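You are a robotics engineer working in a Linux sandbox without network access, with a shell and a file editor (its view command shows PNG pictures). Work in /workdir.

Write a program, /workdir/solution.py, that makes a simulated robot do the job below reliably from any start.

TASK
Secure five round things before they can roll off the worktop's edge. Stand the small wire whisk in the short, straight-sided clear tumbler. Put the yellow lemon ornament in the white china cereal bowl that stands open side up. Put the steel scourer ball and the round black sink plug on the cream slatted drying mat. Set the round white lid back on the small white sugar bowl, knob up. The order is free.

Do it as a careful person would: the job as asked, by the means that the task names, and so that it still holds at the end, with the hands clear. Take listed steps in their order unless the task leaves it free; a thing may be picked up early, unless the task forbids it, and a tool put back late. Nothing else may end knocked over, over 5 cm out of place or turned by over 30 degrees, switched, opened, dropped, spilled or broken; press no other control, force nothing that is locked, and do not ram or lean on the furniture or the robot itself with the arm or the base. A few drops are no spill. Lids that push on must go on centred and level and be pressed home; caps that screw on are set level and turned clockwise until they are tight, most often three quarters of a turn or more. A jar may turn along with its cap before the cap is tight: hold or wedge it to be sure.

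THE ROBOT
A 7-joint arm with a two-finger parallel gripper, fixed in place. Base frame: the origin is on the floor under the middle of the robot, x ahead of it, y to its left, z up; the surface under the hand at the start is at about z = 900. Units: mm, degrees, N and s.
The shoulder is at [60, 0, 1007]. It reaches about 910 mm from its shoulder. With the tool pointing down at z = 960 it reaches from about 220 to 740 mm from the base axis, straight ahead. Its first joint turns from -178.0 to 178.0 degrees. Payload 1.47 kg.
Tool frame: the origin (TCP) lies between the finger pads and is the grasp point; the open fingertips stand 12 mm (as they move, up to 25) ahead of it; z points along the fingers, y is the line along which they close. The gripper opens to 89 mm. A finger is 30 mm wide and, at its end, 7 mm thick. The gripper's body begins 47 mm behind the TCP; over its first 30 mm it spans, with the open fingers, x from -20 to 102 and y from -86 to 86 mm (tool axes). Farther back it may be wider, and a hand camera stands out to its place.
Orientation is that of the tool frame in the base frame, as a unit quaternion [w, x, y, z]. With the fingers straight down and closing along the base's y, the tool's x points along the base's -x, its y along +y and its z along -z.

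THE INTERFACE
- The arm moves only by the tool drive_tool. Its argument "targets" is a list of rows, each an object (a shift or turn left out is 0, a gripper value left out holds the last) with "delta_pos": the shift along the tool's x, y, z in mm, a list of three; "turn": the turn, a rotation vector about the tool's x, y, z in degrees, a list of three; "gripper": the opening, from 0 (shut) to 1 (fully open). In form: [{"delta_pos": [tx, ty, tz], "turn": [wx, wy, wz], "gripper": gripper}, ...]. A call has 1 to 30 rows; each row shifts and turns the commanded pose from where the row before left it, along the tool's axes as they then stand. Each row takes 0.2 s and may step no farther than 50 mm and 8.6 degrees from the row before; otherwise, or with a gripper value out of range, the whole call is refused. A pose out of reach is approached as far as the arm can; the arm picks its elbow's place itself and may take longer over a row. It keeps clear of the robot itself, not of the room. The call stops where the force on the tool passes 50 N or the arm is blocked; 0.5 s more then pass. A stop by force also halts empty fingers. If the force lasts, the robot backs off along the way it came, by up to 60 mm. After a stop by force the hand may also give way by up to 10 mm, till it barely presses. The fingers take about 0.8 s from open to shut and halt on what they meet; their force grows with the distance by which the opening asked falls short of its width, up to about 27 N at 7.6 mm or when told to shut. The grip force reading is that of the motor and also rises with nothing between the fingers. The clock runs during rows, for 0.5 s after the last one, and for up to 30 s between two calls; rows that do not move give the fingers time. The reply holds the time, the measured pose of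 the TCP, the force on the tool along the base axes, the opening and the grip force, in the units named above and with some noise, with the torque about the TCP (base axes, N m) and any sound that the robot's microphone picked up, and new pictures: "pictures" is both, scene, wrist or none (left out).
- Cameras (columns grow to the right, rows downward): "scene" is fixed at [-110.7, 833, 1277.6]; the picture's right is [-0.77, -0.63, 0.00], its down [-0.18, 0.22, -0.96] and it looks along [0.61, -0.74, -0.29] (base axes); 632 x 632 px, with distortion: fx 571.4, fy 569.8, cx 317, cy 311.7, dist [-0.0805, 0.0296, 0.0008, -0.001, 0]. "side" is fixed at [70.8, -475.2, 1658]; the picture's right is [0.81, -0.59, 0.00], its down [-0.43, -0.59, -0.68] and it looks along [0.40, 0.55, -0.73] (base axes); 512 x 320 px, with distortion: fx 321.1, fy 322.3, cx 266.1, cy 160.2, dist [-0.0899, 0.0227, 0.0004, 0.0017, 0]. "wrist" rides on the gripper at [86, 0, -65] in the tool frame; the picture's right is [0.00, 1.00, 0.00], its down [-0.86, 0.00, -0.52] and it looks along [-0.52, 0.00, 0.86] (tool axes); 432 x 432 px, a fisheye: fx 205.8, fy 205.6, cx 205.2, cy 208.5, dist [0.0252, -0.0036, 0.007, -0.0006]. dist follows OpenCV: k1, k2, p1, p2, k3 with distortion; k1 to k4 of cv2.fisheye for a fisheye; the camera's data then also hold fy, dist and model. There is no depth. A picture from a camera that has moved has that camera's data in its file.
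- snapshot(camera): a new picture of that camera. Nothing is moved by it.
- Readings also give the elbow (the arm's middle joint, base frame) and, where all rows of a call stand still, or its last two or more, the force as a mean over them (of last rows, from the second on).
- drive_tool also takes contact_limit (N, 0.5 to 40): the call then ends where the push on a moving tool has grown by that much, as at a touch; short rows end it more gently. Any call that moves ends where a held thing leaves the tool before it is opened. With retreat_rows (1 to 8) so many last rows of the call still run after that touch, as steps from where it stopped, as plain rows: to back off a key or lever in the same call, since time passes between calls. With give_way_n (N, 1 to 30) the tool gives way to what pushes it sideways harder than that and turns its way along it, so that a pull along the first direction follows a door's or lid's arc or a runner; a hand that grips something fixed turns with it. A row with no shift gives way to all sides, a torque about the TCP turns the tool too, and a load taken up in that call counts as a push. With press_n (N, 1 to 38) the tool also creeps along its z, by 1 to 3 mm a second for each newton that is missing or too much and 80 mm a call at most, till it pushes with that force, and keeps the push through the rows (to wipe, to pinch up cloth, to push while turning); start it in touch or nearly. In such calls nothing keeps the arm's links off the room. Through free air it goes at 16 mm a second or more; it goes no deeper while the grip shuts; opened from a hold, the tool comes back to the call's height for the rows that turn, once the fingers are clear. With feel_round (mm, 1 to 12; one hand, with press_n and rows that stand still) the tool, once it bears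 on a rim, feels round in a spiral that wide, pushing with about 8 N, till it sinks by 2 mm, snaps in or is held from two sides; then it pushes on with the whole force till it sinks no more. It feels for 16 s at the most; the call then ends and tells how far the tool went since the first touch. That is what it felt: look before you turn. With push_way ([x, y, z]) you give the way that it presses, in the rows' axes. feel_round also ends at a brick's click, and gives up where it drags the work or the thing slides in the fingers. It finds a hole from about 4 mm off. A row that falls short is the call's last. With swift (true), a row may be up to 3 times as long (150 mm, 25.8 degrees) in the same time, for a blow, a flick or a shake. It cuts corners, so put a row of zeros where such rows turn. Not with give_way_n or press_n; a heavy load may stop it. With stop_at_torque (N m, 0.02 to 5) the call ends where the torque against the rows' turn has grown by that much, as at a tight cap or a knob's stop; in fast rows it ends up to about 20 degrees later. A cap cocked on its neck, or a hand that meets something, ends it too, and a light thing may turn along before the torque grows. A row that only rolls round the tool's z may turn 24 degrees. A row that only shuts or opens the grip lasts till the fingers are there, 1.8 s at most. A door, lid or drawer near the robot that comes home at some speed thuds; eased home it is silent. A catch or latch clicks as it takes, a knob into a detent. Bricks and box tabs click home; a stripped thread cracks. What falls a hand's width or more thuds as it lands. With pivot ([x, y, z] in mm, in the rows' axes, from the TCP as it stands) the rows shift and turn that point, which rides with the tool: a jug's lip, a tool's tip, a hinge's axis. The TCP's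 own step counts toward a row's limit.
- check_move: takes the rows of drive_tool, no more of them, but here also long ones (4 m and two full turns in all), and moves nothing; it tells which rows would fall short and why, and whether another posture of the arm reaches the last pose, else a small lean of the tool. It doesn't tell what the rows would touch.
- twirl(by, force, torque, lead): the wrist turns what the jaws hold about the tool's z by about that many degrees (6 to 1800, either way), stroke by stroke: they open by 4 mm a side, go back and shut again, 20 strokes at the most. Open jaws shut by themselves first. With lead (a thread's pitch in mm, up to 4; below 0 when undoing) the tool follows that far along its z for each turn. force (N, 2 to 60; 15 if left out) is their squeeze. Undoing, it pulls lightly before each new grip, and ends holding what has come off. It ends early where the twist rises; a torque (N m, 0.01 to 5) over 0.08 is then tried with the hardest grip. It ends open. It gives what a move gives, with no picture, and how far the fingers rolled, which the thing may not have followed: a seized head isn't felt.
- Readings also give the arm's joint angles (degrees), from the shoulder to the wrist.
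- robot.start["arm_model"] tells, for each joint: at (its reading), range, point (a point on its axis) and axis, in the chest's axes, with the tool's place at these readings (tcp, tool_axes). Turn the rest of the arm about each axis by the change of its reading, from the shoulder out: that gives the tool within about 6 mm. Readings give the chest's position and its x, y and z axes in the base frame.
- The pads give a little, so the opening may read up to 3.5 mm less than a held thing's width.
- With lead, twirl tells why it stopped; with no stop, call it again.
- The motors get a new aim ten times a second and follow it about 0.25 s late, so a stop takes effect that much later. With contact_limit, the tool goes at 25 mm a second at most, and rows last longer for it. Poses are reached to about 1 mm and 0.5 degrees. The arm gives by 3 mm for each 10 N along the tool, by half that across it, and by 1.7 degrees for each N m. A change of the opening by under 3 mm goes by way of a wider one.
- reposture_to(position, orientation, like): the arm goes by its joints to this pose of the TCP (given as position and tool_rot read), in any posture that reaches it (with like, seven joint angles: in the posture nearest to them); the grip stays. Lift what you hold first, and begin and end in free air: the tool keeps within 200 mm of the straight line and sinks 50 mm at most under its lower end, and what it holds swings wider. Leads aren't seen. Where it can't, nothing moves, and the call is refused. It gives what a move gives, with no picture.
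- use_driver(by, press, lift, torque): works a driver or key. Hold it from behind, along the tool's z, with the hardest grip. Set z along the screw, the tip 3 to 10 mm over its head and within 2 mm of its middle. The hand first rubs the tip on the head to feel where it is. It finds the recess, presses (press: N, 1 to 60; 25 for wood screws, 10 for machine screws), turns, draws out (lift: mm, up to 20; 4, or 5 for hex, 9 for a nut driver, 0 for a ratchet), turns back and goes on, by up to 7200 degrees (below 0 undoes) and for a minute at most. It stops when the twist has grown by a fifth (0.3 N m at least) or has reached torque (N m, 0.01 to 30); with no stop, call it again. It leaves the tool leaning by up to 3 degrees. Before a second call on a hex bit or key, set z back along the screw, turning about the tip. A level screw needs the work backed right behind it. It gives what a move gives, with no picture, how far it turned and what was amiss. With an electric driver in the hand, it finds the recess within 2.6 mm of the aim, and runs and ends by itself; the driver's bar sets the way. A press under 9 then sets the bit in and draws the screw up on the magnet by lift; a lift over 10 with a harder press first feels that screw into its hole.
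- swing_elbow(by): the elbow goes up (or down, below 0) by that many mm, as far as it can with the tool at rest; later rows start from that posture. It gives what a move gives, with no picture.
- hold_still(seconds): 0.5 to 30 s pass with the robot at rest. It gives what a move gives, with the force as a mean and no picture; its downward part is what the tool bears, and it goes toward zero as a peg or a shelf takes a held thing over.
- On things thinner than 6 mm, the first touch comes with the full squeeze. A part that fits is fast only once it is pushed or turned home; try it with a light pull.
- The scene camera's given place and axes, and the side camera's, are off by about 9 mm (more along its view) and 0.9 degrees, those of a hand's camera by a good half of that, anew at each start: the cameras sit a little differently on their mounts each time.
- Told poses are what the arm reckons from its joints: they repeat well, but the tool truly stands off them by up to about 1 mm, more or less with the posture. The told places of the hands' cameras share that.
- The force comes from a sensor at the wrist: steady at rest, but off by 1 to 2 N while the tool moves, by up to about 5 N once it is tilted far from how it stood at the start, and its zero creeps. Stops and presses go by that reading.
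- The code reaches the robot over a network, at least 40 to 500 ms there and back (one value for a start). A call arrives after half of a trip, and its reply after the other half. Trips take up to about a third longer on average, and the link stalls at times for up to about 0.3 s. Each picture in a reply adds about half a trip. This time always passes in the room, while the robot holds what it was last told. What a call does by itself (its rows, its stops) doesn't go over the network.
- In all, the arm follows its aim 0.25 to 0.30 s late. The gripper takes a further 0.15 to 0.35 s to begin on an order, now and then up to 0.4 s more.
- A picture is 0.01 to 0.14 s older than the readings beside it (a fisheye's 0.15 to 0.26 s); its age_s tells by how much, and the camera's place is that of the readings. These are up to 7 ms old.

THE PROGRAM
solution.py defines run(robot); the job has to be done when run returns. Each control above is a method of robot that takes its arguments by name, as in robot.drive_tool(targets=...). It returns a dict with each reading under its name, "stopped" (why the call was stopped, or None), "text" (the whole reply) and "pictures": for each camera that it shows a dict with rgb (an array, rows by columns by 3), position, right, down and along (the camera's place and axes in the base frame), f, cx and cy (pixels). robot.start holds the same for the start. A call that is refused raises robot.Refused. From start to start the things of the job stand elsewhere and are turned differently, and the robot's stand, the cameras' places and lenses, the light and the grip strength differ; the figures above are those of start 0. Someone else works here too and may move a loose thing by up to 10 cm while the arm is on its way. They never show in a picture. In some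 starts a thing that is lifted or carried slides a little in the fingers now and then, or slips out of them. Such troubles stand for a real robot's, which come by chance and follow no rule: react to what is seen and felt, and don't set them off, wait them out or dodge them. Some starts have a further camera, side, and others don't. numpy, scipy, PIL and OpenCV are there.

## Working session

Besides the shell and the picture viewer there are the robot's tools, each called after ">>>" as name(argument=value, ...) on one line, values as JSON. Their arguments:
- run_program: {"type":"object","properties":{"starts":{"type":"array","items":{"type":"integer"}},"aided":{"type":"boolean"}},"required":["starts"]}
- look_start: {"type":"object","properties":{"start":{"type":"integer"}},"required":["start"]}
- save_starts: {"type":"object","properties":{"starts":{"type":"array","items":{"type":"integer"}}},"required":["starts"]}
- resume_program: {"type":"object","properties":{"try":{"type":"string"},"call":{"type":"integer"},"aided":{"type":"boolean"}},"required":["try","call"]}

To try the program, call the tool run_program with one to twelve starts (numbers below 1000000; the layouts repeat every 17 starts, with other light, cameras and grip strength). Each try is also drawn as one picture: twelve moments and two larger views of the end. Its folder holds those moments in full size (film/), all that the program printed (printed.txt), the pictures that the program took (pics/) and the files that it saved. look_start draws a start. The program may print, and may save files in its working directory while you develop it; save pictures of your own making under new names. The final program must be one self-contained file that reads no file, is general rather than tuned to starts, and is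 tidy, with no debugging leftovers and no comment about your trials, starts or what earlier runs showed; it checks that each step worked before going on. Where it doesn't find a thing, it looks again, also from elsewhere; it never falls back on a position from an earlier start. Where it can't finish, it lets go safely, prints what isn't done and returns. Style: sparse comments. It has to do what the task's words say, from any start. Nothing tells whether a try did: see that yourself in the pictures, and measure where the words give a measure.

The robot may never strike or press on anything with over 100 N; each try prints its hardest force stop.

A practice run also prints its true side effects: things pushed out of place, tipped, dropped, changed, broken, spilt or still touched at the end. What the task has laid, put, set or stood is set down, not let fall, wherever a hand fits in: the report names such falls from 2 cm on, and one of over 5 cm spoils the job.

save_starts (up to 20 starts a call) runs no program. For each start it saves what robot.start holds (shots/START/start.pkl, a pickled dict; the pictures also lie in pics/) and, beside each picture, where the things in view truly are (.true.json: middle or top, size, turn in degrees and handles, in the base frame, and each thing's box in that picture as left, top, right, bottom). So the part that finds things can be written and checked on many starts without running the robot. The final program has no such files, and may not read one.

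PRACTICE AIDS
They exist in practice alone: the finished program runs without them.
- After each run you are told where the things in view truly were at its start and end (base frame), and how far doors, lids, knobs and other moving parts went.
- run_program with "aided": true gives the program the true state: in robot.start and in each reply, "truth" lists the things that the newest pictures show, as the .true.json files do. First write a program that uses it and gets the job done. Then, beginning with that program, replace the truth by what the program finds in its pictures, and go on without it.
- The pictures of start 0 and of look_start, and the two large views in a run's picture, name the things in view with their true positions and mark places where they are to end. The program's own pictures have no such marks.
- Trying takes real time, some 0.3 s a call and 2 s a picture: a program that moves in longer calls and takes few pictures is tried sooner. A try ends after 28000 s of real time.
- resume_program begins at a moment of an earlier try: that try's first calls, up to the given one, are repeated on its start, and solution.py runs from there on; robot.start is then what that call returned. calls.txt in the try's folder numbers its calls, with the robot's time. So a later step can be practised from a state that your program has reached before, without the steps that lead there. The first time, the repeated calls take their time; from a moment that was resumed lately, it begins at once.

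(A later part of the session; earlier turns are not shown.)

View /workdir/v/a.png

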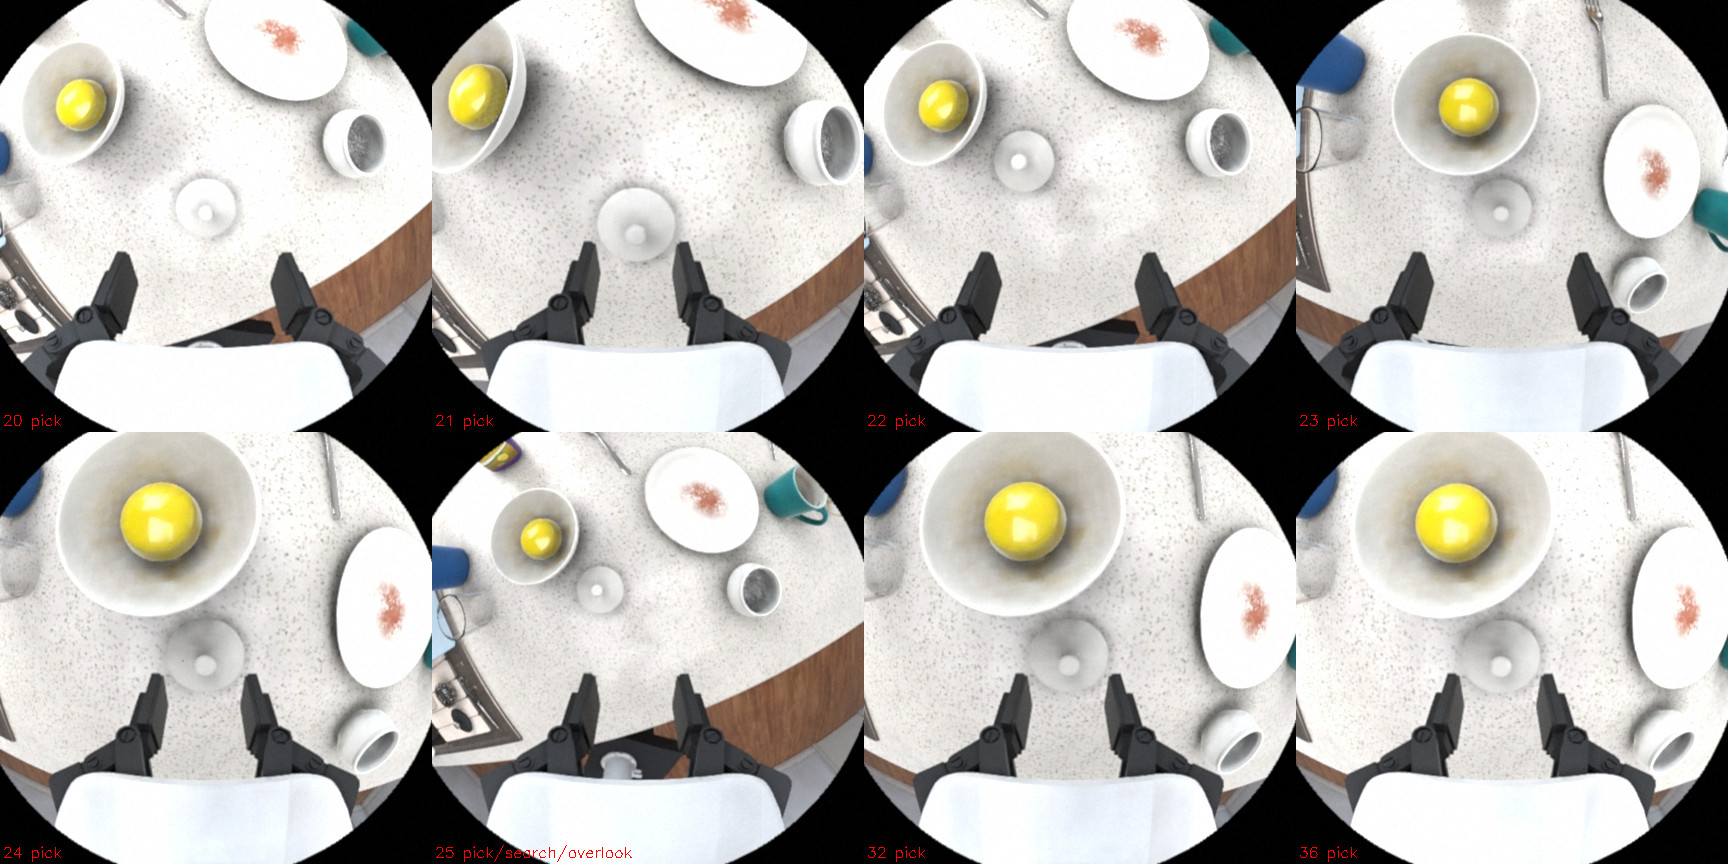

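```bash
cd /workdir && cat dev/1_see.py
```

```text
"""Puts five round things away, finding everything in the pictures of the hand camera."""
from collections import namedtuple

import cv2
import numpy as np
from scipy import ndimage
from scipy.optimize import least_squares
from scipy.spatial.transform import Rotation as Rot

TOP = 900.0
UP = np.array([0.0, 0.0, 1.0])
SHOULDER = np.array([60.0, 0.0, 1007.0])
OPEN = 88.8
REACH = 620.0
SURVEY_HEIGHT = 1180.0
MAT_HEIGHT, SLAT_PITCH = 13.0, 55.0
BOWL_FLOOR, TUMBLER_FLOOR, LID_SEAT = 8.0, 10.0, 58.0

# level: height of the outline; edges: (radius, 1 if brighter outside); face: a ring of surface within the outline;
# sure: the least score that counts as a find
Kind = namedtuple('Kind', 'name radius height level edges face sure')
LEMON = Kind('lemon', 34, 46, 23, ((34, 1),), (0, 26), 0.4)
SCOURER = Kind('scourer', 36, 35, 19, ((34.5, 1),), (10, 28), 0.42)
PLUG = Kind('sink plug', 40, 32, 5, ((40, 1),), (22, 35), 0.42)
LID = Kind('lid', 39, 36, 10, ((39, -1),), (18, 33), 0.5)
SUGAR = Kind('sugar bowl', 45, 65, 65, ((34, 1), (39.5, -1)), (0, 16), 0.45)
TUMBLER = Kind('tumbler', 40, 92, 92, ((36.5, -1), (40.5, 1)), (0, 30), 0.42)
BOWL = Kind('cereal bowl', 75, 68, 68, ((70.5, 1), (75.5, -1)), (45, 64), 0.3)
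WHISK = Kind('whisk', 88, 20, 6, (), (), 0.2)
ROUND = (SCOURER, PLUG, LEMON, LID, SUGAR, TUMBLER, BOWL)
CONTAINER = {LEMON: BOWL, LID: SUGAR, WHISK: TUMBLER}

# the point `height` over the thing's foot goes `depth` behind the fingertips; openings before, asked for and held
Grip = namedtuple('Grip', 'height depth opening squeeze width')
GRIPS = {SCOURER: Grip(17, 11, OPEN, 40, 43), PLUG: Grip(29, 15, 50, 0, 21), LEMON: Grip(23, 9, OPEN, 0, 68),
         LID: Grip(30, 7, 50, 0, 20), WHISK: Grip(0, 0, 26, 0, 5.6)}

# (place along the whisk, half width), from the handle to the balloon
WHISK_OUTLINE = [(-62, 2), (-40, 2), (-18, 2), (4, 3), (28, 5), (52, 8), (74, 9)]

# (heading off the worktop's depth, distance from the shoulder, lean)
SWEEP = [(36, 420, 15), (12, 340, 15), (-15, 340, 15), (-42, 400, 15),
         (-42, 620, 25), (-22, 620, 25), (-2, 620, 25), (20, 620, 25)]
WIDE_SWEEP = [(55, 420, 15), (25, 480, 20), (0, 480, 20), (-28, 500, 20), (-60, 450, 15),
              (-58, 650, 28), (-32, 660, 28), (-12, 660, 28), (9, 660, 28)]


class Setback(Exception):
    """A step did not work; it may be tried again."""


class Missing(Exception):
    """A thing is not to be found."""


# ---------------------------------------------------------------- geometry

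def heading(deg):
    a = np.radians(deg)
    return np.stack([np.cos(a), np.sin(a), np.zeros_like(a)], -1)


def bearing(v):
    return float(np.degrees(np.arctan2(v[1], v[0])))


def azimuth(p):
    return bearing(p - SHOULDER)


def wrap(deg):
    return (deg + 180) % 360 - 180


def at_height(p, z):
    return np.array([p[0], p[1], z], float)


def apart(p, q):
    return np.linalg.norm(np.asarray(p)[..., :2] - np.asarray(q)[..., :2], axis=-1)


def square(centre, half, res, z, yaw=0.0):
    """A level grid of points; columns run along yaw, rows to the left of it."""
    nx, ny = np.ceil(np.broadcast_to(half, 2) / res).astype(int)
    u = np.arange(-nx, nx + 1)[None, :, None] * res * heading(yaw)
    v = np.arange(-ny, ny + 1)[:, None, None] * res * heading(yaw + 90)
    return at_height(centre, z) + u + v


def fingertip(width):
    """How far the fingertips stand ahead of the TCP at an opening."""
    return float(np.interp(width, [0, 22, 36, 53, 76, 89], [24, 24.5, 23.7, 21.7, 16.4, 11.5]))


def blur(image, sigma):
    return cv2.GaussianBlur(image, (0, 0), sigma)


def ramp(x, zero, one):
    return np.clip((x - zero) / (one - zero), 0, 1)


def summit(three):
    bend = three[0] - 2 * three[1] + three[2]
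    return float(np.clip(0.5 * (three[0] - three[2]) / bend, -1, 1)) if bend < 0 else 0.0


def peak(score, points):
    j, i = np.add(np.unravel_index(np.argmax(score[1:-1, 1:-1]), np.subtract(score.shape, 2)), 1)
    shift = (summit(score[j, i - 1:i + 2]) * (points[0, 1] - points[0, 0])
             + summit(score[j - 1:j + 2, i]) * (points[1, 0] - points[0, 0]))
    return points[j, i] + shift, float(score[j, i])


# ---------------------------------------------------------------- hand camera

class View:
    """One fisheye picture. mount corrects the camera's seat (mm and degrees, in its own axes)."""

    def __init__(self, picture, tcp, tool_axes, width, mount, load=None):
        self.told_at = np.array(picture['position'], float)
        u, _, vt = np.linalg.svd(np.stack([picture['right'], picture['down'], picture['along']], 1))
        self.told_axes = u @ vt
        self.f = np.array([picture['f'], picture.get('fy', picture['f'])], float)
        self.c = np.array([picture['cx'], picture['cy']], float)
        self.k = np.array(picture['dist'], float)
        self.tcp, self.tool_axes, self.width, self.load = tcp, tool_axes, width, load
        self.log = np.log(np.asarray(picture['rgb'], np.float32) + 8)
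        self.seat(mount)
        seen = self.log[self.mask > 0]
        self.log -= np.median(seen[seen.min(1) >= np.percentile(seen.min(1), 70)], 0)
        self.grey = self.log.mean(2)
        fine = np.sqrt(blur((self.grey - blur(self.grey, 1.0)) ** 2, 0.6))
        self.detail = fine / (fine + 0.04)

    def pose(self, mount):
        turn = Rot.from_rotvec(mount[3:], degrees=True).as_matrix()
        return self.told_at + self.told_axes @ mount[:3], self.told_axes @ turn

    def seat(self, mount):
        """Places the camera and masks what the lens's rim, the hand and its load hide."""
        self.at, self.axes = self.pose(mount)
        rows, cols = np.indices(self.log.shape[:2])
        u, v = (cols - self.c[0]) / self.f[0], (rows - self.c[1]) / self.f[1]
        palm = self.project(self.from_tool([(38, y, -53) for y in range(-60, 61, 20)]))
        self.mask = ((np.hypot(u, v) < 1.08) & (rows < np.interp(cols, *palm.T))).astype(np.uint8)
        w, t = self.width / 2, fingertip(self.width)
        levels = [(t, w, w + 7), (t - 14, w, w + 12), (t - 36, w - 2, w + 14), (t - 52, w - 6, w + 28),
                  (-55, 0.5 * w, w + 48)]
        solids = [[(x, side * y, z) for z, *ys in pair for y in ys for x in (-17, 17)]
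                  for side in (-1, 1) for pair in zip(levels, levels[1:])]
        hand = np.zeros_like(self.mask)
        for solid in solids + ([] if self.load is None else [self.load]):
            cv2.fillConvexPoly(hand, cv2.convexHull(self.project(self.from_tool(solid)).astype(np.int32)), 1)
        margin = 7 if np.any(mount) else 31
        self.mask[cv2.dilate(hand, np.ones((margin, margin), np.uint8)) > 0] = 0

    def from_tool(self, points):
        return self.tcp + np.asarray(points) @ self.tool_axes.T

    def project(self, points):
        d = (np.asarray(points) - self.at) @ self.axes
        r = np.hypot(d[..., 0], d[..., 1]) + 1e-9
        t = np.arctan2(r, d[..., 2])
        return self.c + self.f * d[..., :2] * (t * self.bulge(np.minimum(t, 1.5)) / r)[..., None]

    def bulge(self, t):
        t2, k = t * t, self.k
        return 1 + t2 * (k[0] + t2 * (k[1] + t2 * (k[2] + t2 * k[3])))

    def ray(self, points):
        """Unit directions to points, in the camera's own axes."""
        d = (points - self.at) @ self.axes
        return d / np.linalg.norm(d, axis=-1, keepdims=True)

    def sample(self, points, image=None):
        """An image's values at a 2-D array of points, and where these are in sight."""
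        uv = self.project(points).astype(np.float32)
        values = cv2.remap(self.grey if image is None else image, uv, None, cv2.INTER_LINEAR)
        return values, cv2.remap(self.mask, uv, None, cv2.INTER_NEAREST) > 0

    def slant(self, points):
        """The tangent of the angle between the line of sight and the vertical."""
        return apart(points, self.at) / np.maximum(self.at[2] - points[..., 2], 1)

    def shows(self, centre, radius):
        rim = centre + radius * heading(np.arange(0, 360, 15.0))[None]
        return self.sample(rim)[1].mean() > 0.9 and self.slant(centre) < 0.9


def speckle(view, points):
    grey, seen = view.sample(points)
    return np.clip(blur(grey, 0.8) - blur(grey, 3), -0.04, 0.04), seen & (view.slant(points) < 1.3)


def match_speckle(a, b, reach):
    """Pairs of rays, one from each view, that meet the same patch of the worktop."""
    res = (max(a.at[2], b.at[2]) - TOP) / 260
    points = square((a.at + b.at) / 2, 200 * res, res, TOP)
    (first, seen_a), (second, seen_b) = speckle(a, points), speckle(b, points)
    seen = seen_a & seen_b
    w, s = 15, int(reach / res) + 2
    pairs = []
    for y in range(w + s, len(points) - w - s, 26):
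        for x in range(w + s, len(points) - w - s, 26):
            patch = np.s_[y - w:y + w + 1, x - w:x + w + 1]
            if not seen[patch].all():
                continue
            around = second[y - w - s:y + w + s + 1, x - w - s:x + w + s + 1]
            c = cv2.matchTemplate(around, first[patch], cv2.TM_CCOEFF_NORMED)
            _, best, _, (i, j) = cv2.minMaxLoc(c)
            rest = c.copy()
            rest[max(0, j - 3):j + 4, max(0, i - 3):i + 4] = 0
            if best > 0.4 and rest.max() < 0.7 * best and 0 < i < 2 * s and 0 < j < 2 * s:
                shift = [i - s + summit(c[j, i - 1:i + 2]), j - s + summit(c[j - 1:j + 2, i]), 0]
                pairs.append([points[y, x], points[y, x] + res * np.array(shift)])
    if len(pairs) < 4:
        return None
    pairs = np.array(pairs)
    return a.ray(pairs[:, 0]), b.ray(pairs[:, 1])


def finger_midline(views):
    """Where along the tool's y the middle between the open fingers appears."""
    ys = np.arange(-62, 62.1, 0.25)
    faces = np.array([[(15, y, z) for y in ys] for z in range(-12, 7)])
    mean = np.mean([np.exp(view.sample(view.from_tool(faces))[0]) for view in views], 0)
    edges = np.gradient(np.minimum(mean, 0.5), axis=1) * (np.abs(ys) > 32)

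    def symmetry(shift):
        moved = np.roll(edges, -shift, 1)
        return -(moved * moved[:, ::-1]).sum()

    return 0.25 * max(range(-16, 17), key=symmetry)


def calibrate(views):
    """Seats the camera so that all views agree about the worktop's speckle and the fingers look centred."""
    def hits(view, rays, trial):
        at, axes = view.pose(trial)
        d = rays @ axes.T
        return at[:2] + d[:, :2] * ((TOP - at[2]) / d[:, 2:])

    def misses(trial):
        gaps = [(hits(a, rays[0], trial) - hits(b, rays[1], trial)).ravel() for a, b, rays in pairs if rays]
        return np.concatenate(gaps + [trial[:3] / 5, trial[3:] / 0.5])

    mount = np.zeros(6)
    for reach in (28, 5):
        pairs = [(a, b, match_speckle(a, b, reach)) for i, a in enumerate(views) for b in views[:i]
                 if apart(a.at, b.at) < 1.2 * (a.at[2] - TOP)]
        for scale in (3.0, 0.7):
            mount = least_squares(misses, mount, loss='cauchy', f_scale=scale).x
        for view in views:
            view.seat(mount)
    trace('calibrated', mount.round(1), int((np.abs(misses(mount)) < 1).sum()) // 2, finger_midline(views))  #dev
    mount[0] -= finger_midline(views)
    for view in views:
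        view.seat(mount)
    return mount


def mosaic(views, points, images):
    """The views' images blended on a grid, favouring those taken from overhead."""
    total, weight = 0, 1e-6
    for view, image in zip(views, images):
        value, seen = view.sample(points, image)
        w = seen / (1 + view.slant(points) ** 2) ** 3
        total, weight = total + value * w, weight + w
    return (total / weight).astype(np.float32), weight > 1e-3


# ---------------------------------------------------------------- round things

def face_cue(kind, grey, colour, yellow, rough):
    """How much each point looks like the surface of that kind of thing, from 0 to 1."""
    plain = ramp(colour, 0.45, 0.25)
    if kind is LEMON:
        return ramp(yellow, 0.4, 0.8)
    if kind is SCOURER:
        return ramp(grey, -0.25, -0.5) * ramp(rough, 0.04, 0.08) * plain
    if kind is PLUG:
        return ramp(grey, -0.5, -0.8) * ramp(rough, 0.09, 0.05) * plain
    if kind is LID:
        return ramp(grey, -0.35, -0.2) * plain
    if kind is SUGAR:
        return ramp(grey, -0.15, -0.4) * plain
    return ramp(grey, -0.8, -0.5) * plain


def ring_evidence(view, kind, points, res):
    """How well the thing's outline and face fit around each point in one view, and that view's weight."""
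    def spread(image, kernel):
        return cv2.filter2D(image, -1, kernel.astype(np.float32), borderType=cv2.BORDER_CONSTANT)

    log, seen = view.sample(points, view.log)
    slant = view.slant(points)
    seen = (seen & (slant < 1.5)).astype(np.float32)
    grey, yellow = log.mean(2), np.minimum(log[..., 0], log[..., 1]) - log[..., 2]
    soft = 2.0 if kind is SCOURER else 1.0
    gy, gx = np.gradient(blur(-0.5 * yellow if kind is LEMON else grey, max(soft / res, 0.5)), res)
    unit = seen / np.sqrt(gx ** 2 + gy ** 2 + 0.012 ** 2)
    n = int((kind.radius + 6) / res)
    y, x = np.mgrid[-n:n + 1, -n:n + 1] * res
    r = np.hypot(x, y) + 1e-9
    rings = np.array([np.exp(-0.5 * ((r - radius) / max(soft, 0.6 * res)) ** 2) for radius, _ in kind.edges])
    rings /= rings.sum()
    signed = sum(ring * sign for ring, (_, sign) in zip(rings, kind.edges))
    cover = spread(seen, rings.sum(0))
    edge = (spread(gx * unit, signed * x / r) + spread(gy * unit, signed * y / r)) / np.maximum(cover, 0.3)
    rough = blur(view.sample(points, np.abs(view.grey - blur(view.grey, 1.5)))[0], 3 / res)
    cue = face_cue(kind, blur(grey, 2.5 / res), blur(np.ptp(log, axis=2), 2.5 / res), yellow, rough)
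    face = (r >= kind.face[0]) & (r <= kind.face[1])
    face = spread(cue * seen, face / face.sum()) / np.maximum(spread(seen, face / face.sum()), 0.2)
    return edge * face, ramp(cover, 0.3, 0.9) * ramp(slant, 1.5, 0.5)


def ring_map(views, kind, points, res):
    score, weight = 0, 0.15
    for view in views:
        s, w = ring_evidence(view, kind, points, res)
        score, weight = score + s * w, weight + w
    return score / weight


# ---------------------------------------------------------------- whisk

def detail_map(views, points):
    """The amount of fine detail at each point, mostly as the nearest views show it."""
    total, weight = 0, 1e-3
    for view in views:
        value, seen = view.sample(points, view.detail)
        w = seen * (200 / np.linalg.norm(points - view.at, axis=-1)) ** 4 * ramp(view.slant(points), 1.6, 0.6)
        total, weight = total + value * w, weight + w
    return (total / weight).astype(np.float32)


def without_long_lines(detail, overview, res):
    """Blanks the gaps, rims and edges that run along the grid for more than a whisk's length."""
    n = int(220 / res)
    overview = ndimage.maximum_filter(overview, 2)
    lines = np.maximum(*(ndimage.grey_opening(overview, size) for size in ((1, n), (n, 1))))
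    level = np.median(overview[overview > 0])
    return np.where(lines > level + 0.08, np.minimum(detail, level), detail).astype(np.float32)


def whisk_score(detail, res):
    """How well a whisk whose balloon points along the columns fits at each cell."""
    pad = int(115 / res)
    strips = np.pad(cv2.blur(detail, (int(22 / res) | 1, 1)), pad)

    def strip(x, y):
        j, i = pad + round(y / res), pad + round(x / res)
        return strips[j:j + detail.shape[0], i:i + detail.shape[1]]

    def within(x, y):
        return np.minimum(strip(x, y), strip(x, -y))

    def beside(x, y):
        return (strip(x, y) + strip(x, -y)) / 2

    parts = [(within(x, 0.75 * half) + strip(x, 0)) / 2 - beside(x, half + 7) for x, half in WHISK_OUTLINE]
    ends = np.minimum(strip(76, 0) - strip(103, 0), strip(-66, 0) - strip(-103, 0))
    taper = np.minimum(within(52, 8), within(72, 8)) - np.maximum(beside(-62, 8), beside(-36, 8))
    return np.prod(np.maximum([np.mean(parts, 0), np.min(parts, 0), ends, taper], 0), 0) ** 0.25


def whisk_candidates(detail, points, allowed):
    """The best few (centre, heading of the balloon, score) on a square grid."""
    step = points[0, 1] - points[0, 0]
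    size = detail.shape[::-1]
    best, turns = np.zeros(detail.shape), np.zeros(detail.shape)
    for turn in range(0, 360, 3):
        warp = cv2.getRotationMatrix2D(((size[0] - 1) / 2, (size[1] - 1) / 2), turn, 1)
        score = whisk_score(cv2.warpAffine(detail, warp, size), np.linalg.norm(step))
        score = cv2.warpAffine(score, warp, size, flags=cv2.INTER_LINEAR | cv2.WARP_INVERSE_MAP) * allowed
        turns[score > best] = turn
        best = np.maximum(best, score)
    found = []
    for _ in range(4):
        cell = np.unravel_index(best.argmax(), best.shape)
        found.append((points[cell], bearing(step) + turns[cell], float(best[cell])))
        best[apart(points, points[cell]) < 90] = 0
    return found


def align_whisk(view, centre, yaw):
    """Shifts and turns the whisk's outline until it holds the most detail."""
    y, x = np.mgrid[-18:19, -100:101]
    half = np.interp(x, [-86, -84, 7, 62, 80, 90, 93], [0, 4, 4.5, 11.5, 11.5, 7, 0], -9, -9)
    inside = ramp(half - np.abs(y), -1, 1)
    border = ramp(ndimage.distance_transform_edt(inside < 0.5), 9, 6) * (1 - inside)
    template = (inside / inside.sum() - border / border.sum()).astype(np.float32)
    fits = []
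    for turn in yaw + np.arange(-5, 6):
        points = square(centre, (122, 26), 1, centre[2], turn)
        place, score = peak(cv2.matchTemplate(detail_map([view], points), template, cv2.TM_CCORR),
                            points[18:-18, 100:-100])
        fits.append((place, turn, score))
    return max(fits, key=lambda fit: fit[2])


def leaning_whisk(views, tumbler):
    """How clearly the views show a thin rod that rises out of the tumbler and leans on its rim."""
    around = np.arange(0, 360, 2.0)
    out, side = heading(around)[:, None], heading(around + 90)[:, None]
    along = np.r_[-60:-8:4, 10:60:4][None, :, None]
    best = 0.0
    for lean in np.radians([30, 34, 38, 42, 46]):
        rod = tumbler + TUMBLER.height * UP + 33 * out + along * (np.sin(lean) * out + np.cos(lean) * UP)
        scores = []
        for view in views:
            (middle, seen), (left, _), (right, _) = (view.sample(rod + y * side, view.detail) for y in (0, 7, -7))
            scores.append(((middle - np.maximum(left, right)) * seen).mean(1))
        best = max(best, np.mean(scores, 0).max())
    return best


# ---------------------------------------------------------------- worktop, mat and clutter

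def front_edge(views):
    """The heading that runs square onto the worktop's front edge, and the edge's distance from the base."""
    points = square([0, 0], 800, 4, TOP)
    wood = [np.minimum(ramp(v.log[..., 0] - v.log[..., 2], 0.25, 0.45) + ramp(v.grey, -0.4, -0.8), 1) for v in views]
    floor, seen = mosaic(views, points, wood)
    floor, points = floor[seen], points[seen]
    best = (0, 0.0, 0.0)
    for yaw in np.arange(-100, 100, 0.5):
        bins = np.clip(points @ heading(yaw) / 4, 0, 200).astype(int)
        profile = np.bincount(bins, floor, 201) / (np.bincount(bins, None, 201) + 30)
        step = np.convolve(profile, [-1, -1, -1, 1, 1, 1], 'same')[30:170]
        best = max(best, (step.max(), yaw, 4.0 * (30 + step.argmax())))
    return best[1:]


def find_mat(views, points, res):
    """The mat's bare cells and those with something on them, on a grid laid out along the worktop."""
    points = points + MAT_HEIGHT * UP
    grey, seen = mosaic(views, points, [v.grey for v in views])
    blue, _ = mosaic(views, points, [v.log[..., 2] - v.log[..., 0] for v in views])
    pitch, side = SLAT_PITCH / res, round(7 / res)
    combs = []
    for axis in (0, 1):
        banks = np.minimum(np.roll(grey, side, axis), np.roll(grey, -side, axis))
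        gap = np.clip(banks - grey, 0, 0.06) * (banks > -0.4) * seen
        gap = ndimage.maximum_filter1d(ndimage.uniform_filter1d(gap, int(150 / res), 1 - axis), 3, axis)
        gaps = np.min([np.roll(gap, round(k * pitch), axis) for k in (0.5, -0.5, -1.5)], 0)
        combs.append(gaps - np.maximum(gap, np.roll(gap, round(-pitch), axis)))
    across, *seed = np.unravel_index(np.argmax(combs), np.shape(combs))
    seed = tuple(seed)
    pale = (grey > blur(grey, 3)[seed] - 0.17) & (blue < 0.04) & seen
    pale = ndimage.binary_opening(ndimage.binary_closing(pale, np.ones((2 * side, 2 * side))), np.ones((15, 15)))
    labels, _ = ndimage.label(pale)
    slats = labels == labels[seed]
    trace('mat', np.max(combs).round(3), slats.sum() * res ** 2)  #dev
    if np.max(combs) < 0.012 or not labels[seed] or not 3e4 < slats.sum() * res ** 2 < 1.6e5:
        return None
    # a bare slat is even along its length; a glass on it is not
    total, weight = 0, 1e-6
    for view in views:
        shade, seen = view.sample(points)
        w = ndimage.binary_erosion(seen, iterations=4) / (1 + view.slant(points) ** 2) ** 3
        total = total + w * np.minimum(np.abs(np.gradient(blur(shade, 3 / res), res, axis=1 - across)), 0.006)
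        weight = weight + w
    outline = cv2.convexHull(np.argwhere(slats)[:, ::-1].astype(np.int32))
    inner = ndimage.distance_transform_edt(cv2.fillConvexPoly(np.zeros(slats.shape, np.uint8), outline, 1)) * res > 24
    taken = inner & (blur((total / weight).astype(np.float32), 8 / res) > 0.003)
    return slats & ~taken, taken


def coloured_tops(views, points):
    """The height of the tall coloured things over each cell, by carving away what the views see past."""
    logs = [blur(view.log, 1.0) for view in views]
    vivid = [(log[..., 2] - log[..., 0] > 0.1) | (log[..., 1] - log[..., 0] > 0.15) for log in logs]
    solid = [coloured | (log.mean(2) < -0.9) for coloured, log in zip(vivid, logs)]

    def votes(images, height):
        samples = [view.sample(points + height * UP, image.astype(np.float32)) for view, image in zip(views, images)]
        return sum(seen * value for value, seen in samples), sum(seen * (1 - value) for value, seen in samples)

    yes, no = votes(vivid, 50)
    standing = ndimage.binary_opening((yes >= 1.5) & (yes > 2 * no), np.ones((2, 2)))
    labels, count = ndimage.label(ndimage.binary_dilation(standing))
    top = np.zeros(standing.shape)
    for height in range(60, 230, 10):
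        top[standing] = height
        yes, no = votes(solid, height)
        standing &= no <= 0.25 * yes
    return np.r_[0, ndimage.maximum(top, labels, np.arange(1, count + 1))][labels]
```

```bash
cd /workdir && sed -n 1,420p dev/2_act.py
```

```text
# ---------------------------------------------------------------- arm

def tool(yaw, lean=0.0):
    """Fingers down with the camera on the side yaw, then leant so that they point toward that side."""
    return Rot.from_euler('ZY', [yaw, -lean], degrees=True).as_matrix() @ np.diag([1.0, -1, -1])


def yaw_and_tilt(p, R):
    """Splits an orientation into a yaw, counted on from the arm's azimuth, and a tilt off the vertical."""
    axis = np.cross(-UP, R[:, 2])
    size = np.linalg.norm(axis)
    tilt = axis / max(size, 1e-9) * np.arctan2(size, -R[2, 2])
    return azimuth(p) + wrap(bearing(Rot.from_rotvec(-tilt).apply(R[:, 0])) - azimuth(p)), tilt


def between(p0, R0, p1, R1, step):
    """Poses along a straight line, at most step mm and 8 degrees apart, that keep the wrist off its stops."""
    (yaw0, tilt0), (yaw1, tilt1) = yaw_and_tilt(p0, R0), yaw_and_tilt(p1, R1)
    turn = abs(yaw1 - yaw0) + np.degrees(np.linalg.norm(tilt1 - tilt0))
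    n = int(max(np.linalg.norm(p1 - p0) / step, turn / 8)) + 1
    return [(p0 + (p1 - p0) * k,
             Rot.from_rotvec(tilt0 + (tilt1 - tilt0) * k).as_matrix() @ tool(yaw0 + (yaw1 - yaw0) * k))
            for k in np.linspace(0, 1, n + 1)]


def stretch(p, R):
    """How far the upper arm and the forearm have to reach for a pose."""
    d = p - 247 * R[:, 2] - SHOULDER
    along = d @ R[:, 2]
    return np.hypot(along, np.sqrt(max(d @ d - along ** 2, 0)) - 76)


def hand_points(width):
    """Points on the fingers, the camera and the wrist, in the tool frame."""
    w, t = width / 2, fingertip(width)
    finger = [(w, t), (w + 7, t), (w + 12, t - 20), (w + 22, t - 42), (w + 42, -47), (w + 42, -77), (w / 2, -47)]
    points = [(x, side * y, z) for y, z in finger for side in (-1, 1) for x in (-17, 0, 17)]
    points += [(x, y, z) for x in (45, 70, 104) for y in (-25, 0, 25) for z in (-47, -85)]
    wrist = [52 * heading(np.arange(0, 360, 45.0)) + z * UP for z in (-80, -120, -160, -210, -260)]
    return np.vstack([points, *wrist])


def clearance(points, posts):
    """The least distance from points to upright posts (x, y, radius, top); below 0 if they meet."""
    posts = posts[apart(posts, points.mean(0)) < 330]
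    side = apart(points[:, None], posts) - posts[:, 2]
    over = points[:, None, 2] - posts[:, 3]
    return np.where((side > 0) & (over > 0), np.hypot(side, over), np.maximum(side, over)).min(initial=99.0)


class Arm:
    """Keeps the commanded pose (p, R) beside the measured one (at, axes)."""

    def __init__(self, robot):
        self.robot, self.mount = robot, np.zeros(6)
        self.read(robot.start)
        self.p, self.R = self.at, self.axes

    def read(self, reply):
        w, x, y, z = reply['tool_rot']
        self.at, self.axes = np.array(reply['position'], float), Rot.from_quat([x, y, z, w]).as_matrix()
        self.reply, self.width = reply, reply['width']
        note_reply(self)  #dev
        return reply.get('stopped')

    def view(self, load=None):
        keep_shot(self, load)  #dev
        return View(self.reply['pictures']['wrist'], self.at, self.axes, self.width, self.mount, load)

    def look(self, load=None):
        self.read(self.robot.drive_tool(targets=[{}], pictures='wrist'))
        return self.view(load)

    def move(self, p, R=None, step=45.0, **options):
        """Goes straight to a pose; tells whether it got there without a stop."""
        R = self.R if R is None else R
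        poses = between(self.p, self.R, p, R, step)
        rows = [{'delta_pos': (Ra.T @ (pb - pa)).tolist(),
                 'turn': Rot.from_matrix(Ra.T @ Rb).as_rotvec(degrees=True).tolist()}
                for (pa, Ra), (pb, Rb) in zip(poses, poses[1:])]
        stopped = any(self.read(self.robot.drive_tool(targets=rows[i:i + 30], **options))
                      for i in range(0, len(rows), 30))
        miss = np.linalg.norm(self.at - p)
        trace_move(self, p, R)  #dev
        share = 1.0 if stopped or miss > 4 else 0.3
        self.p = p + share * (self.at - p)
        self.R = R @ Rot.from_rotvec(share * Rot.from_matrix(R.T @ self.axes).as_rotvec()).as_matrix()
        return not stopped and miss < 12

    def grip(self, width):
        self.read(self.robot.drive_tool(targets=[{'gripper': min(1.0, width / OPEN)}]))
        trace(' grip', round(width), self.width, self.reply['grasp_force'], self.reply['stopped'] or '')  #dev

    def wait(self, seconds):
        self.read(self.robot.hold_still(seconds=seconds))

    def unfold(self):
        """Takes the posture with the elbow up and the camera on the far side of the hand."""
        yaw = azimuth(self.p)
        x, y, z, w = Rot.from_matrix(tool(yaw, 15)).as_quat()
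        self.read(self.robot.reposture_to(position=(at_height(SHOULDER, 1250) + 380 * heading(yaw)).tolist(),
                                          orientation=[w, x, y, z], like=[yaw, 0, 0, 80, 0, 60, 0]))
        self.p, self.R = self.at, self.axes

    def feel_home(self):
        """Presses down lightly and circles until the held thing sinks in."""
        self.read(self.robot.drive_tool(targets=[{}] * 3, press_n=5, feel_round=5,
                                        push_way=(self.R.T @ -UP).tolist()))
        trace(' feel', self.reply['stopped'])  #dev
        self.p, self.R = self.at, self.axes


# ---------------------------------------------------------------- what is where

class Scene:
    RES = 2.0

    def __init__(self, views):
        self.overview = views
        self.yaw, self.edge = front_edge(views)
        self.grid = square((self.edge + 320) * heading(self.yaw), (380, 950), self.RES, TOP, self.yaw)
        self.where, self.secured = {}, set()
        self.whisk_yaw = 0.0
        self.mat = np.zeros(self.grid.shape[:2], bool)
        self.posts, self.spots = np.zeros((0, 4)), []

    def map_fixtures(self, views):
        """Finds the mat, two free spots on it and the things to keep clear of."""
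        coarse = self.grid[::4, ::4]
        tops = coloured_tops(views, coarse)
        self.posts = np.c_[coarse[tops > 0][:, :2], np.full((tops > 0).sum(), 5.0), TOP + tops[tops > 0]]
        found = find_mat(views, self.grid, self.RES)
        if found is None:
            return
        self.mat, taken = found
        clutter = coarse[taken[::4, ::4]]
        self.posts = np.vstack([self.posts, np.c_[clutter[:, :2], np.full((len(clutter), 2), [10.0, TOP + 160])]])
        inset = ndimage.distance_transform_edt(self.mat)[::3, ::3] * self.RES
        spots, inset = self.grid[::3, ::3][inset >= 44] + MAT_HEIGHT * UP, inset[inset >= 44]
        room = np.minimum(inset + 30, (apart(spots[:, None], self.posts) - self.posts[:, 2]).min(1, initial=200))
        pairs = (np.minimum(room[:, None], room) + 0.1 * room[:, None]) * (apart(spots[:, None], spots) >= 88)
        if pairs.size and pairs.max() > 0:
            self.spots = list(spots[list(np.unravel_index(pairs.argmax(), pairs.shape))])

    def on_mat(self, points):
        d = (points - self.grid[0, 0]) / self.RES
        cells = [np.atleast_1d(d @ heading(self.yaw + turn)) for turn in (90, 0)]
        return ndimage.map_coordinates(self.mat, cells, order=0).reshape(np.shape(points)[:-1])

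    def workable(self, points):
        return (points @ heading(self.yaw) > self.edge - 10) & (apart(points, [0, 0]) < 950)

    def settle(self, points, kind):
        """The points, put at the height at which the thing's foot would rest there."""
        z = TOP + MAT_HEIGHT * self.on_mat(points)
        if BOWL in self.where and kind is not BOWL:
            z = np.where(apart(points, self.where[BOWL]) < 62, TOP + BOWL_FLOOR, z)
        if SUGAR in self.where and kind is LID:
            z = np.where(apart(points, self.where[SUGAR]) < 50, TOP + LID_SEAT, z)
        return np.concatenate([points[..., :2], np.asarray(z)[..., None]], -1)

    def locate(self, kind, views, reach=None):
        """The foot of a round thing within reach of its last place (or anywhere), if the views show it."""
        last = self.where.get(kind)
        points = self.grid if reach is None else square(last, reach + kind.radius, self.RES, TOP)
        score = ring_map(views, kind, self.settle(points, kind) + kind.level * UP, self.RES) * self.workable(points)
        if last is not None:
            score *= np.where(apart(points, last) < 12, 1.5, 1.0)
        rough, best = peak(score, points)
        trace('  locate', kind.name, round(best, 2), rough[:2].round(), '' if last is None else apart(rough, last).round(1), truth_gap(kind, rough)) if best >= kind.sure and reach is None or best < kind.sure else None  #dev
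        if best < kind.sure:
            return None
        points = square(rough, kind.radius + 12, 1, self.settle(rough, kind)[2] + kind.level)
        place, _ = peak(ring_map(views, kind, points, 1) * (apart(points, rough) < 6), points)
        return place - kind.level * UP

    def spot(self, kind, views, reach=None):
        place = self.locate(kind, views, reach)
        if place is not None:
            trace('  spot', kind.name, place.round(1), truth_gap(kind, place))  #dev
            self.where[kind] = place
        return place is not None

    def notice_moves(self, view, but):
        """Follows the things that should be in plain view and stand somewhere else now."""
        for kind in ROUND:
            covered = kind is SUGAR and LID in self.where and apart(self.where[LID], self.where.get(SUGAR, 0 * UP)) < 50
            if kind in but or kind in self.secured or kind not in self.where or covered:
                continue
            if view.shows(self.where[kind] + kind.level * UP, kind.radius):
                place = self.locate(kind, [view], 110)
                if place is not None and apart(place, self.where[kind]) > 15:
                    trace('  BYSTANDER MOVED', kind.name, self.where[kind].round(), place.round(), truth_gap(kind, place))  #dev
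                    self.where[kind] = place

    def whisks(self, views, centre, reach, res):
        points = square(centre, reach + 170, res, TOP + WHISK.level, self.yaw)
        points = points + MAT_HEIGHT * self.on_mat(points)[..., None] * UP
        detail = without_long_lines(detail_map(views, points), detail_map(self.overview, points), res)
        return whisk_candidates(detail, points, self.workable(points) & (apart(points, centre) < reach))

    def spot_whisk(self, view, near, reach):
        centre, yaw, score = self.whisks([view], near, reach, 1.5)[0]
        centre, yaw, fit = align_whisk(view, self.settle(centre, WHISK) + WHISK.level * UP, yaw)
        trace('  whisk', round(score, 2), round(fit, 2), centre.round(1), yaw, truth_gap(WHISK, centre))  #dev
        if score < 0.6 * WHISK.sure or score + fit < 2.2 * WHISK.sure:
            return False
        self.where[WHISK], self.whisk_yaw = centre - WHISK.level * UP, yaw
        return True

    def obstacles(self, *but):
        posts = [(*self.where[k][:2], k.radius, self.where[k][2] + k.height)
                 for k in ROUND if k in self.where and k not in but]
        if WHISK in self.secured:
            posts.append((*self.where[TUMBLER][:2], 85, TOP + 175))
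        return np.vstack([self.posts, *posts])

    def target(self, kind):
        """Where a round thing's foot is to go."""
        if kind in CONTAINER:
            return self.where[CONTAINER[kind]] + (LID_SEAT if kind is LID else BOWL_FLOOR) * UP
        others = [self.where[k] for k in ROUND if k in self.where and k is not kind]
        return max(self.spots, key=lambda spot: min([80] + [apart(spot, other) for other in others]))

    def in_place(self, kind):
        if kind in CONTAINER:
            return apart(self.where[kind], self.where[CONTAINER[kind]]) < (8 if kind is LID else 40)
        return self.on_mat(self.where[kind] + 28 * heading(np.arange(0, 360, 30.0))).all()


# ---------------------------------------------------------------- the job

class Job:
    def __init__(self, robot):
        self.arm = Arm(robot)
        self.scene = None
        self.held = None
        self.load = None
        self.later_views = []

    # ------------------------------------------------------------ moving

    def holding(self):
        return self.arm.width > 0.6 * GRIPS[self.held].width and self.arm.reply['grasp_force'] > 4

    def check_hold(self):
        if self.held and not self.holding():
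            raise Setback('the %s slipped out' % self.held.name)

    def go(self, p, R=None, **options):
        arrived = self.arm.move(p, R, **options)
        self.check_hold()
        if not arrived:
            raise Setback('the hand was stopped on its way')

    def touch(self, p, force, step=2.0):
        """Moves slowly toward p; tells whether something was met."""
        met = not self.arm.move(p, step=step, contact_limit=force)
        self.check_hold()
        return met

    def body(self, width):
        return np.vstack([hand_points(width)] + ([] if self.load is None else [self.load]))

    def travel(self, p, R):
        """Goes to hover at a pose, passing, and if need be ending, as much higher as keeps everything clear."""
        arm, body, posts = self.arm, self.body(self.arm.width), self.scene.obstacles(self.held)

        def lowest(z, path):
            while z < SURVEY_HEIGHT and any(
                    clearance(points, posts) < 15 or points[:, 2].min() < TOP + 25
                    for points in (at_height(q, z) + body @ S.T for q, S in path)):
                z += 10
            return z

        end = lowest(p[2], [(p, R)])
        z = lowest(max(end, min(arm.p[2], SURVEY_HEIGHT)), between(arm.p, arm.R, p, R, 20))
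        if z > arm.p[2] + 1:
            self.go(at_height(arm.p, z), step=25)
        self.go(at_height(p, z), R, step=35 if self.held else 45)
        if z > end + 1:
            self.go(at_height(p, end), R, step=25)

    def awkwardness(self, p, R, body, posts, headroom):
        far = max(stretch(p, R), stretch(p + headroom * UP, R))
        return 3 * max(0, far - REACH) + 2 * max(0, 25 - clearance(p + body @ R.T, posts))

    # ------------------------------------------------------------ looking

    def look(self, *but):
        view = self.arm.look(None if self.held is WHISK else self.load)
        self.check_hold()
        self.scene.notice_moves(view, (self.held, *but))
        return view

    def sweep(self, yaw, stations):
        views = []
        for turn, distance, lean in stations:
            self.arm.move(at_height(self.arm.p, max(self.arm.p[2], SURVEY_HEIGHT)))
            height = SURVEY_HEIGHT + (90 if self.held is WHISK else 0)
            self.arm.move(at_height(SHOULDER, height) + distance * heading(yaw + turn), tool(yaw + turn, lean))
            views.append(self.arm.look(None if self.held is WHISK else self.load))
            self.check_hold()
        return views

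    def overlook(self, place, height, side=0.0):
        """A picture from about overhead of a place."""
        yaw = azimuth(place)
        for back, lean in ((60, 15), (60, 25), (70, 35), (120, 35), (180, 35), (250, 35)):
            p, R = at_height(place, height) - back * heading(yaw) + side * heading(yaw + 90), tool(yaw, lean)
            if stretch(p, R) < REACH:
                break
        p = p + max(0, 260 - apart(p, SHOULDER)) * heading(yaw)
        self.travel(p, R)
        return self.arm.look(None if self.held is WHISK else self.load)

    def survey(self):
        start = self.arm.view()
        self.arm.unfold()
        self.arm.grip(OPEN)
        views = [self.arm.look()]
        yaw, _ = front_edge([start] + views)
        views += self.sweep(yaw, SWEEP)
        self.arm.mount = calibrate([start] + views)
        scene = self.scene = Scene(views)
        for second_look in (False, True):
            if second_look:
                views += self.sweep(scene.yaw, WIDE_SWEEP)
            scene.map_fixtures(views)
            found = [scene.spot(kind, views) for kind in ROUND[::-1]]
            if all(found) and scene.spots:
                break
        trace('survey', scene.yaw, scene.edge, np.round(scene.spots), len(scene.posts))  #dev

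    def search(self, kind):
        """Looks for a round thing around its last place, then all over the worktop."""
        scene = self.scene
        trace('SEARCH', kind.name)  #dev
        if kind in scene.where:
            views = [self.overlook(scene.where[kind], 1150, side) for side in (-60, 60)]
            if scene.spot(kind, views, 200):
                return
        for stations in (SWEEP, WIDE_SWEEP):
            if scene.spot(kind, self.sweep(scene.yaw, stations)):
                return
        raise Missing('the %s was not found' % kind.name)

    def confirm(self, kind, reach=120):
        """Looks at a round thing from where the hand is; tells how far it is from where it was thought to be."""
        last = self.scene.where[kind]
        if not self.scene.spot(kind, [self.look(kind)], reach):
            self.search(kind)
            return np.inf
        return apart(last, self.scene.where[kind])

    def search_whisk(self):
        scene = self.scene
        near = scene.where.pop(WHISK, None)
        trace('SEARCH whisk', near)  #dev
        if near is not None:
            for side in (0, -90, 90):
                if scene.spot_whisk(self.overlook(near, 1060, side), near, 200):
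                    return
        for stations in ([] if near is None else SWEEP, WIDE_SWEEP):
            views = self.sweep(scene.yaw, stations) or scene.overview + self.later_views
            for centre, _, score in scene.whisks(views, (scene.edge + 250) * heading(scene.yaw), 760, 2.0):
                trace('  candidate', round(score, 2), centre.round(), truth_gap(WHISK, centre))  #dev
                if score > 0.3 * WHISK.sure and scene.spot_whisk(self.overlook(centre, 1050), centre, 130):
                    return
        raise Missing('the whisk was not found')

    # ------------------------------------------------------------ round things

    def foot_in_hand(self, kind, lean):
        """Where the foot of a thing is in the tool frame once it is gripped at a lean."""
        grip = GRIPS[kind]
        return np.array([-0.2 * lean, 0, fingertip(grip.width) - grip.depth]) - grip.height * (tool(0, lean).T @ UP)

    def posture(self, kind, foot, lean, width, but, shunned=()):
        """The cost and orientation of the least awkward hand that has a thing's foot at a place."""
        body, posts = hand_points(width), self.scene.obstacles(*but)
        options = []
        for roll in range(-120, 121, 15):
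            yaw = azimuth(foot) + roll
            R = tool(yaw, lean)
            cost = self.awkwardness(foot - R @ self.foot_in_hand(kind, lean), R, body, posts, 110)
            cost += 60 * sum(abs(wrap(2 * (yaw - bad))) < 70 for bad in shunned)
            options.append((cost + 0.05 * abs(roll) + 0.3 * lean, R))
        return min(options, key=lambda option: option[0])

    def pick(self, kind):
        arm, scene, grip = self.arm, self.scene, GRIPS[kind]
        but = (kind, CONTAINER.get(kind))
        for _ in range(5):
            foot = scene.where[kind]
            under = [k for k in (BOWL, SUGAR) if k in scene.where and apart(scene.where[k], foot) < k.radius]
            plans = {lean: self.posture(kind, foot, lean, grip.opening, (kind, *under), self.shunned)
                     for lean in (0, 8, 16, 24, 32)}
            lean = min(plans, key=lambda n: plans[n][0] + self.posture(kind, scene.target(kind), n, grip.width, but)[0])
            R, hold = plans[lean][1], self.foot_in_hand(kind, lean)
            trace(' plan', lean, round(wrap(bearing(R[:, 0]) - azimuth(foot))), round(plans[lean][0]))  #dev
            self.travel(foot - R @ hold + 120 * UP, R)
            if self.confirm(kind) > 10:
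                continue
            seen = scene.where[kind]
            arm.grip(grip.opening)
            self.go(seen - R @ hold + 55 * UP, R, step=20)
            if self.confirm(kind) < (14 if kind is SCOURER else 6):
                break
            self.go(arm.p + 65 * UP)
        else:
            raise Setback('the %s does not stay put' % kind.name)
        foot = scene.where[kind] = seen if kind in (SCOURER, LEMON) else scene.where[kind]
        p = foot - R @ hold
        self.go(p + 40 * UP, R)
        if self.touch(p, 5, step=6) and arm.at[2] > p[2] + 3:
            self.shunned.append(bearing(R[:, 0]))
            raise Setback('the fingers met something on the way to the %s' % kind.name)
```

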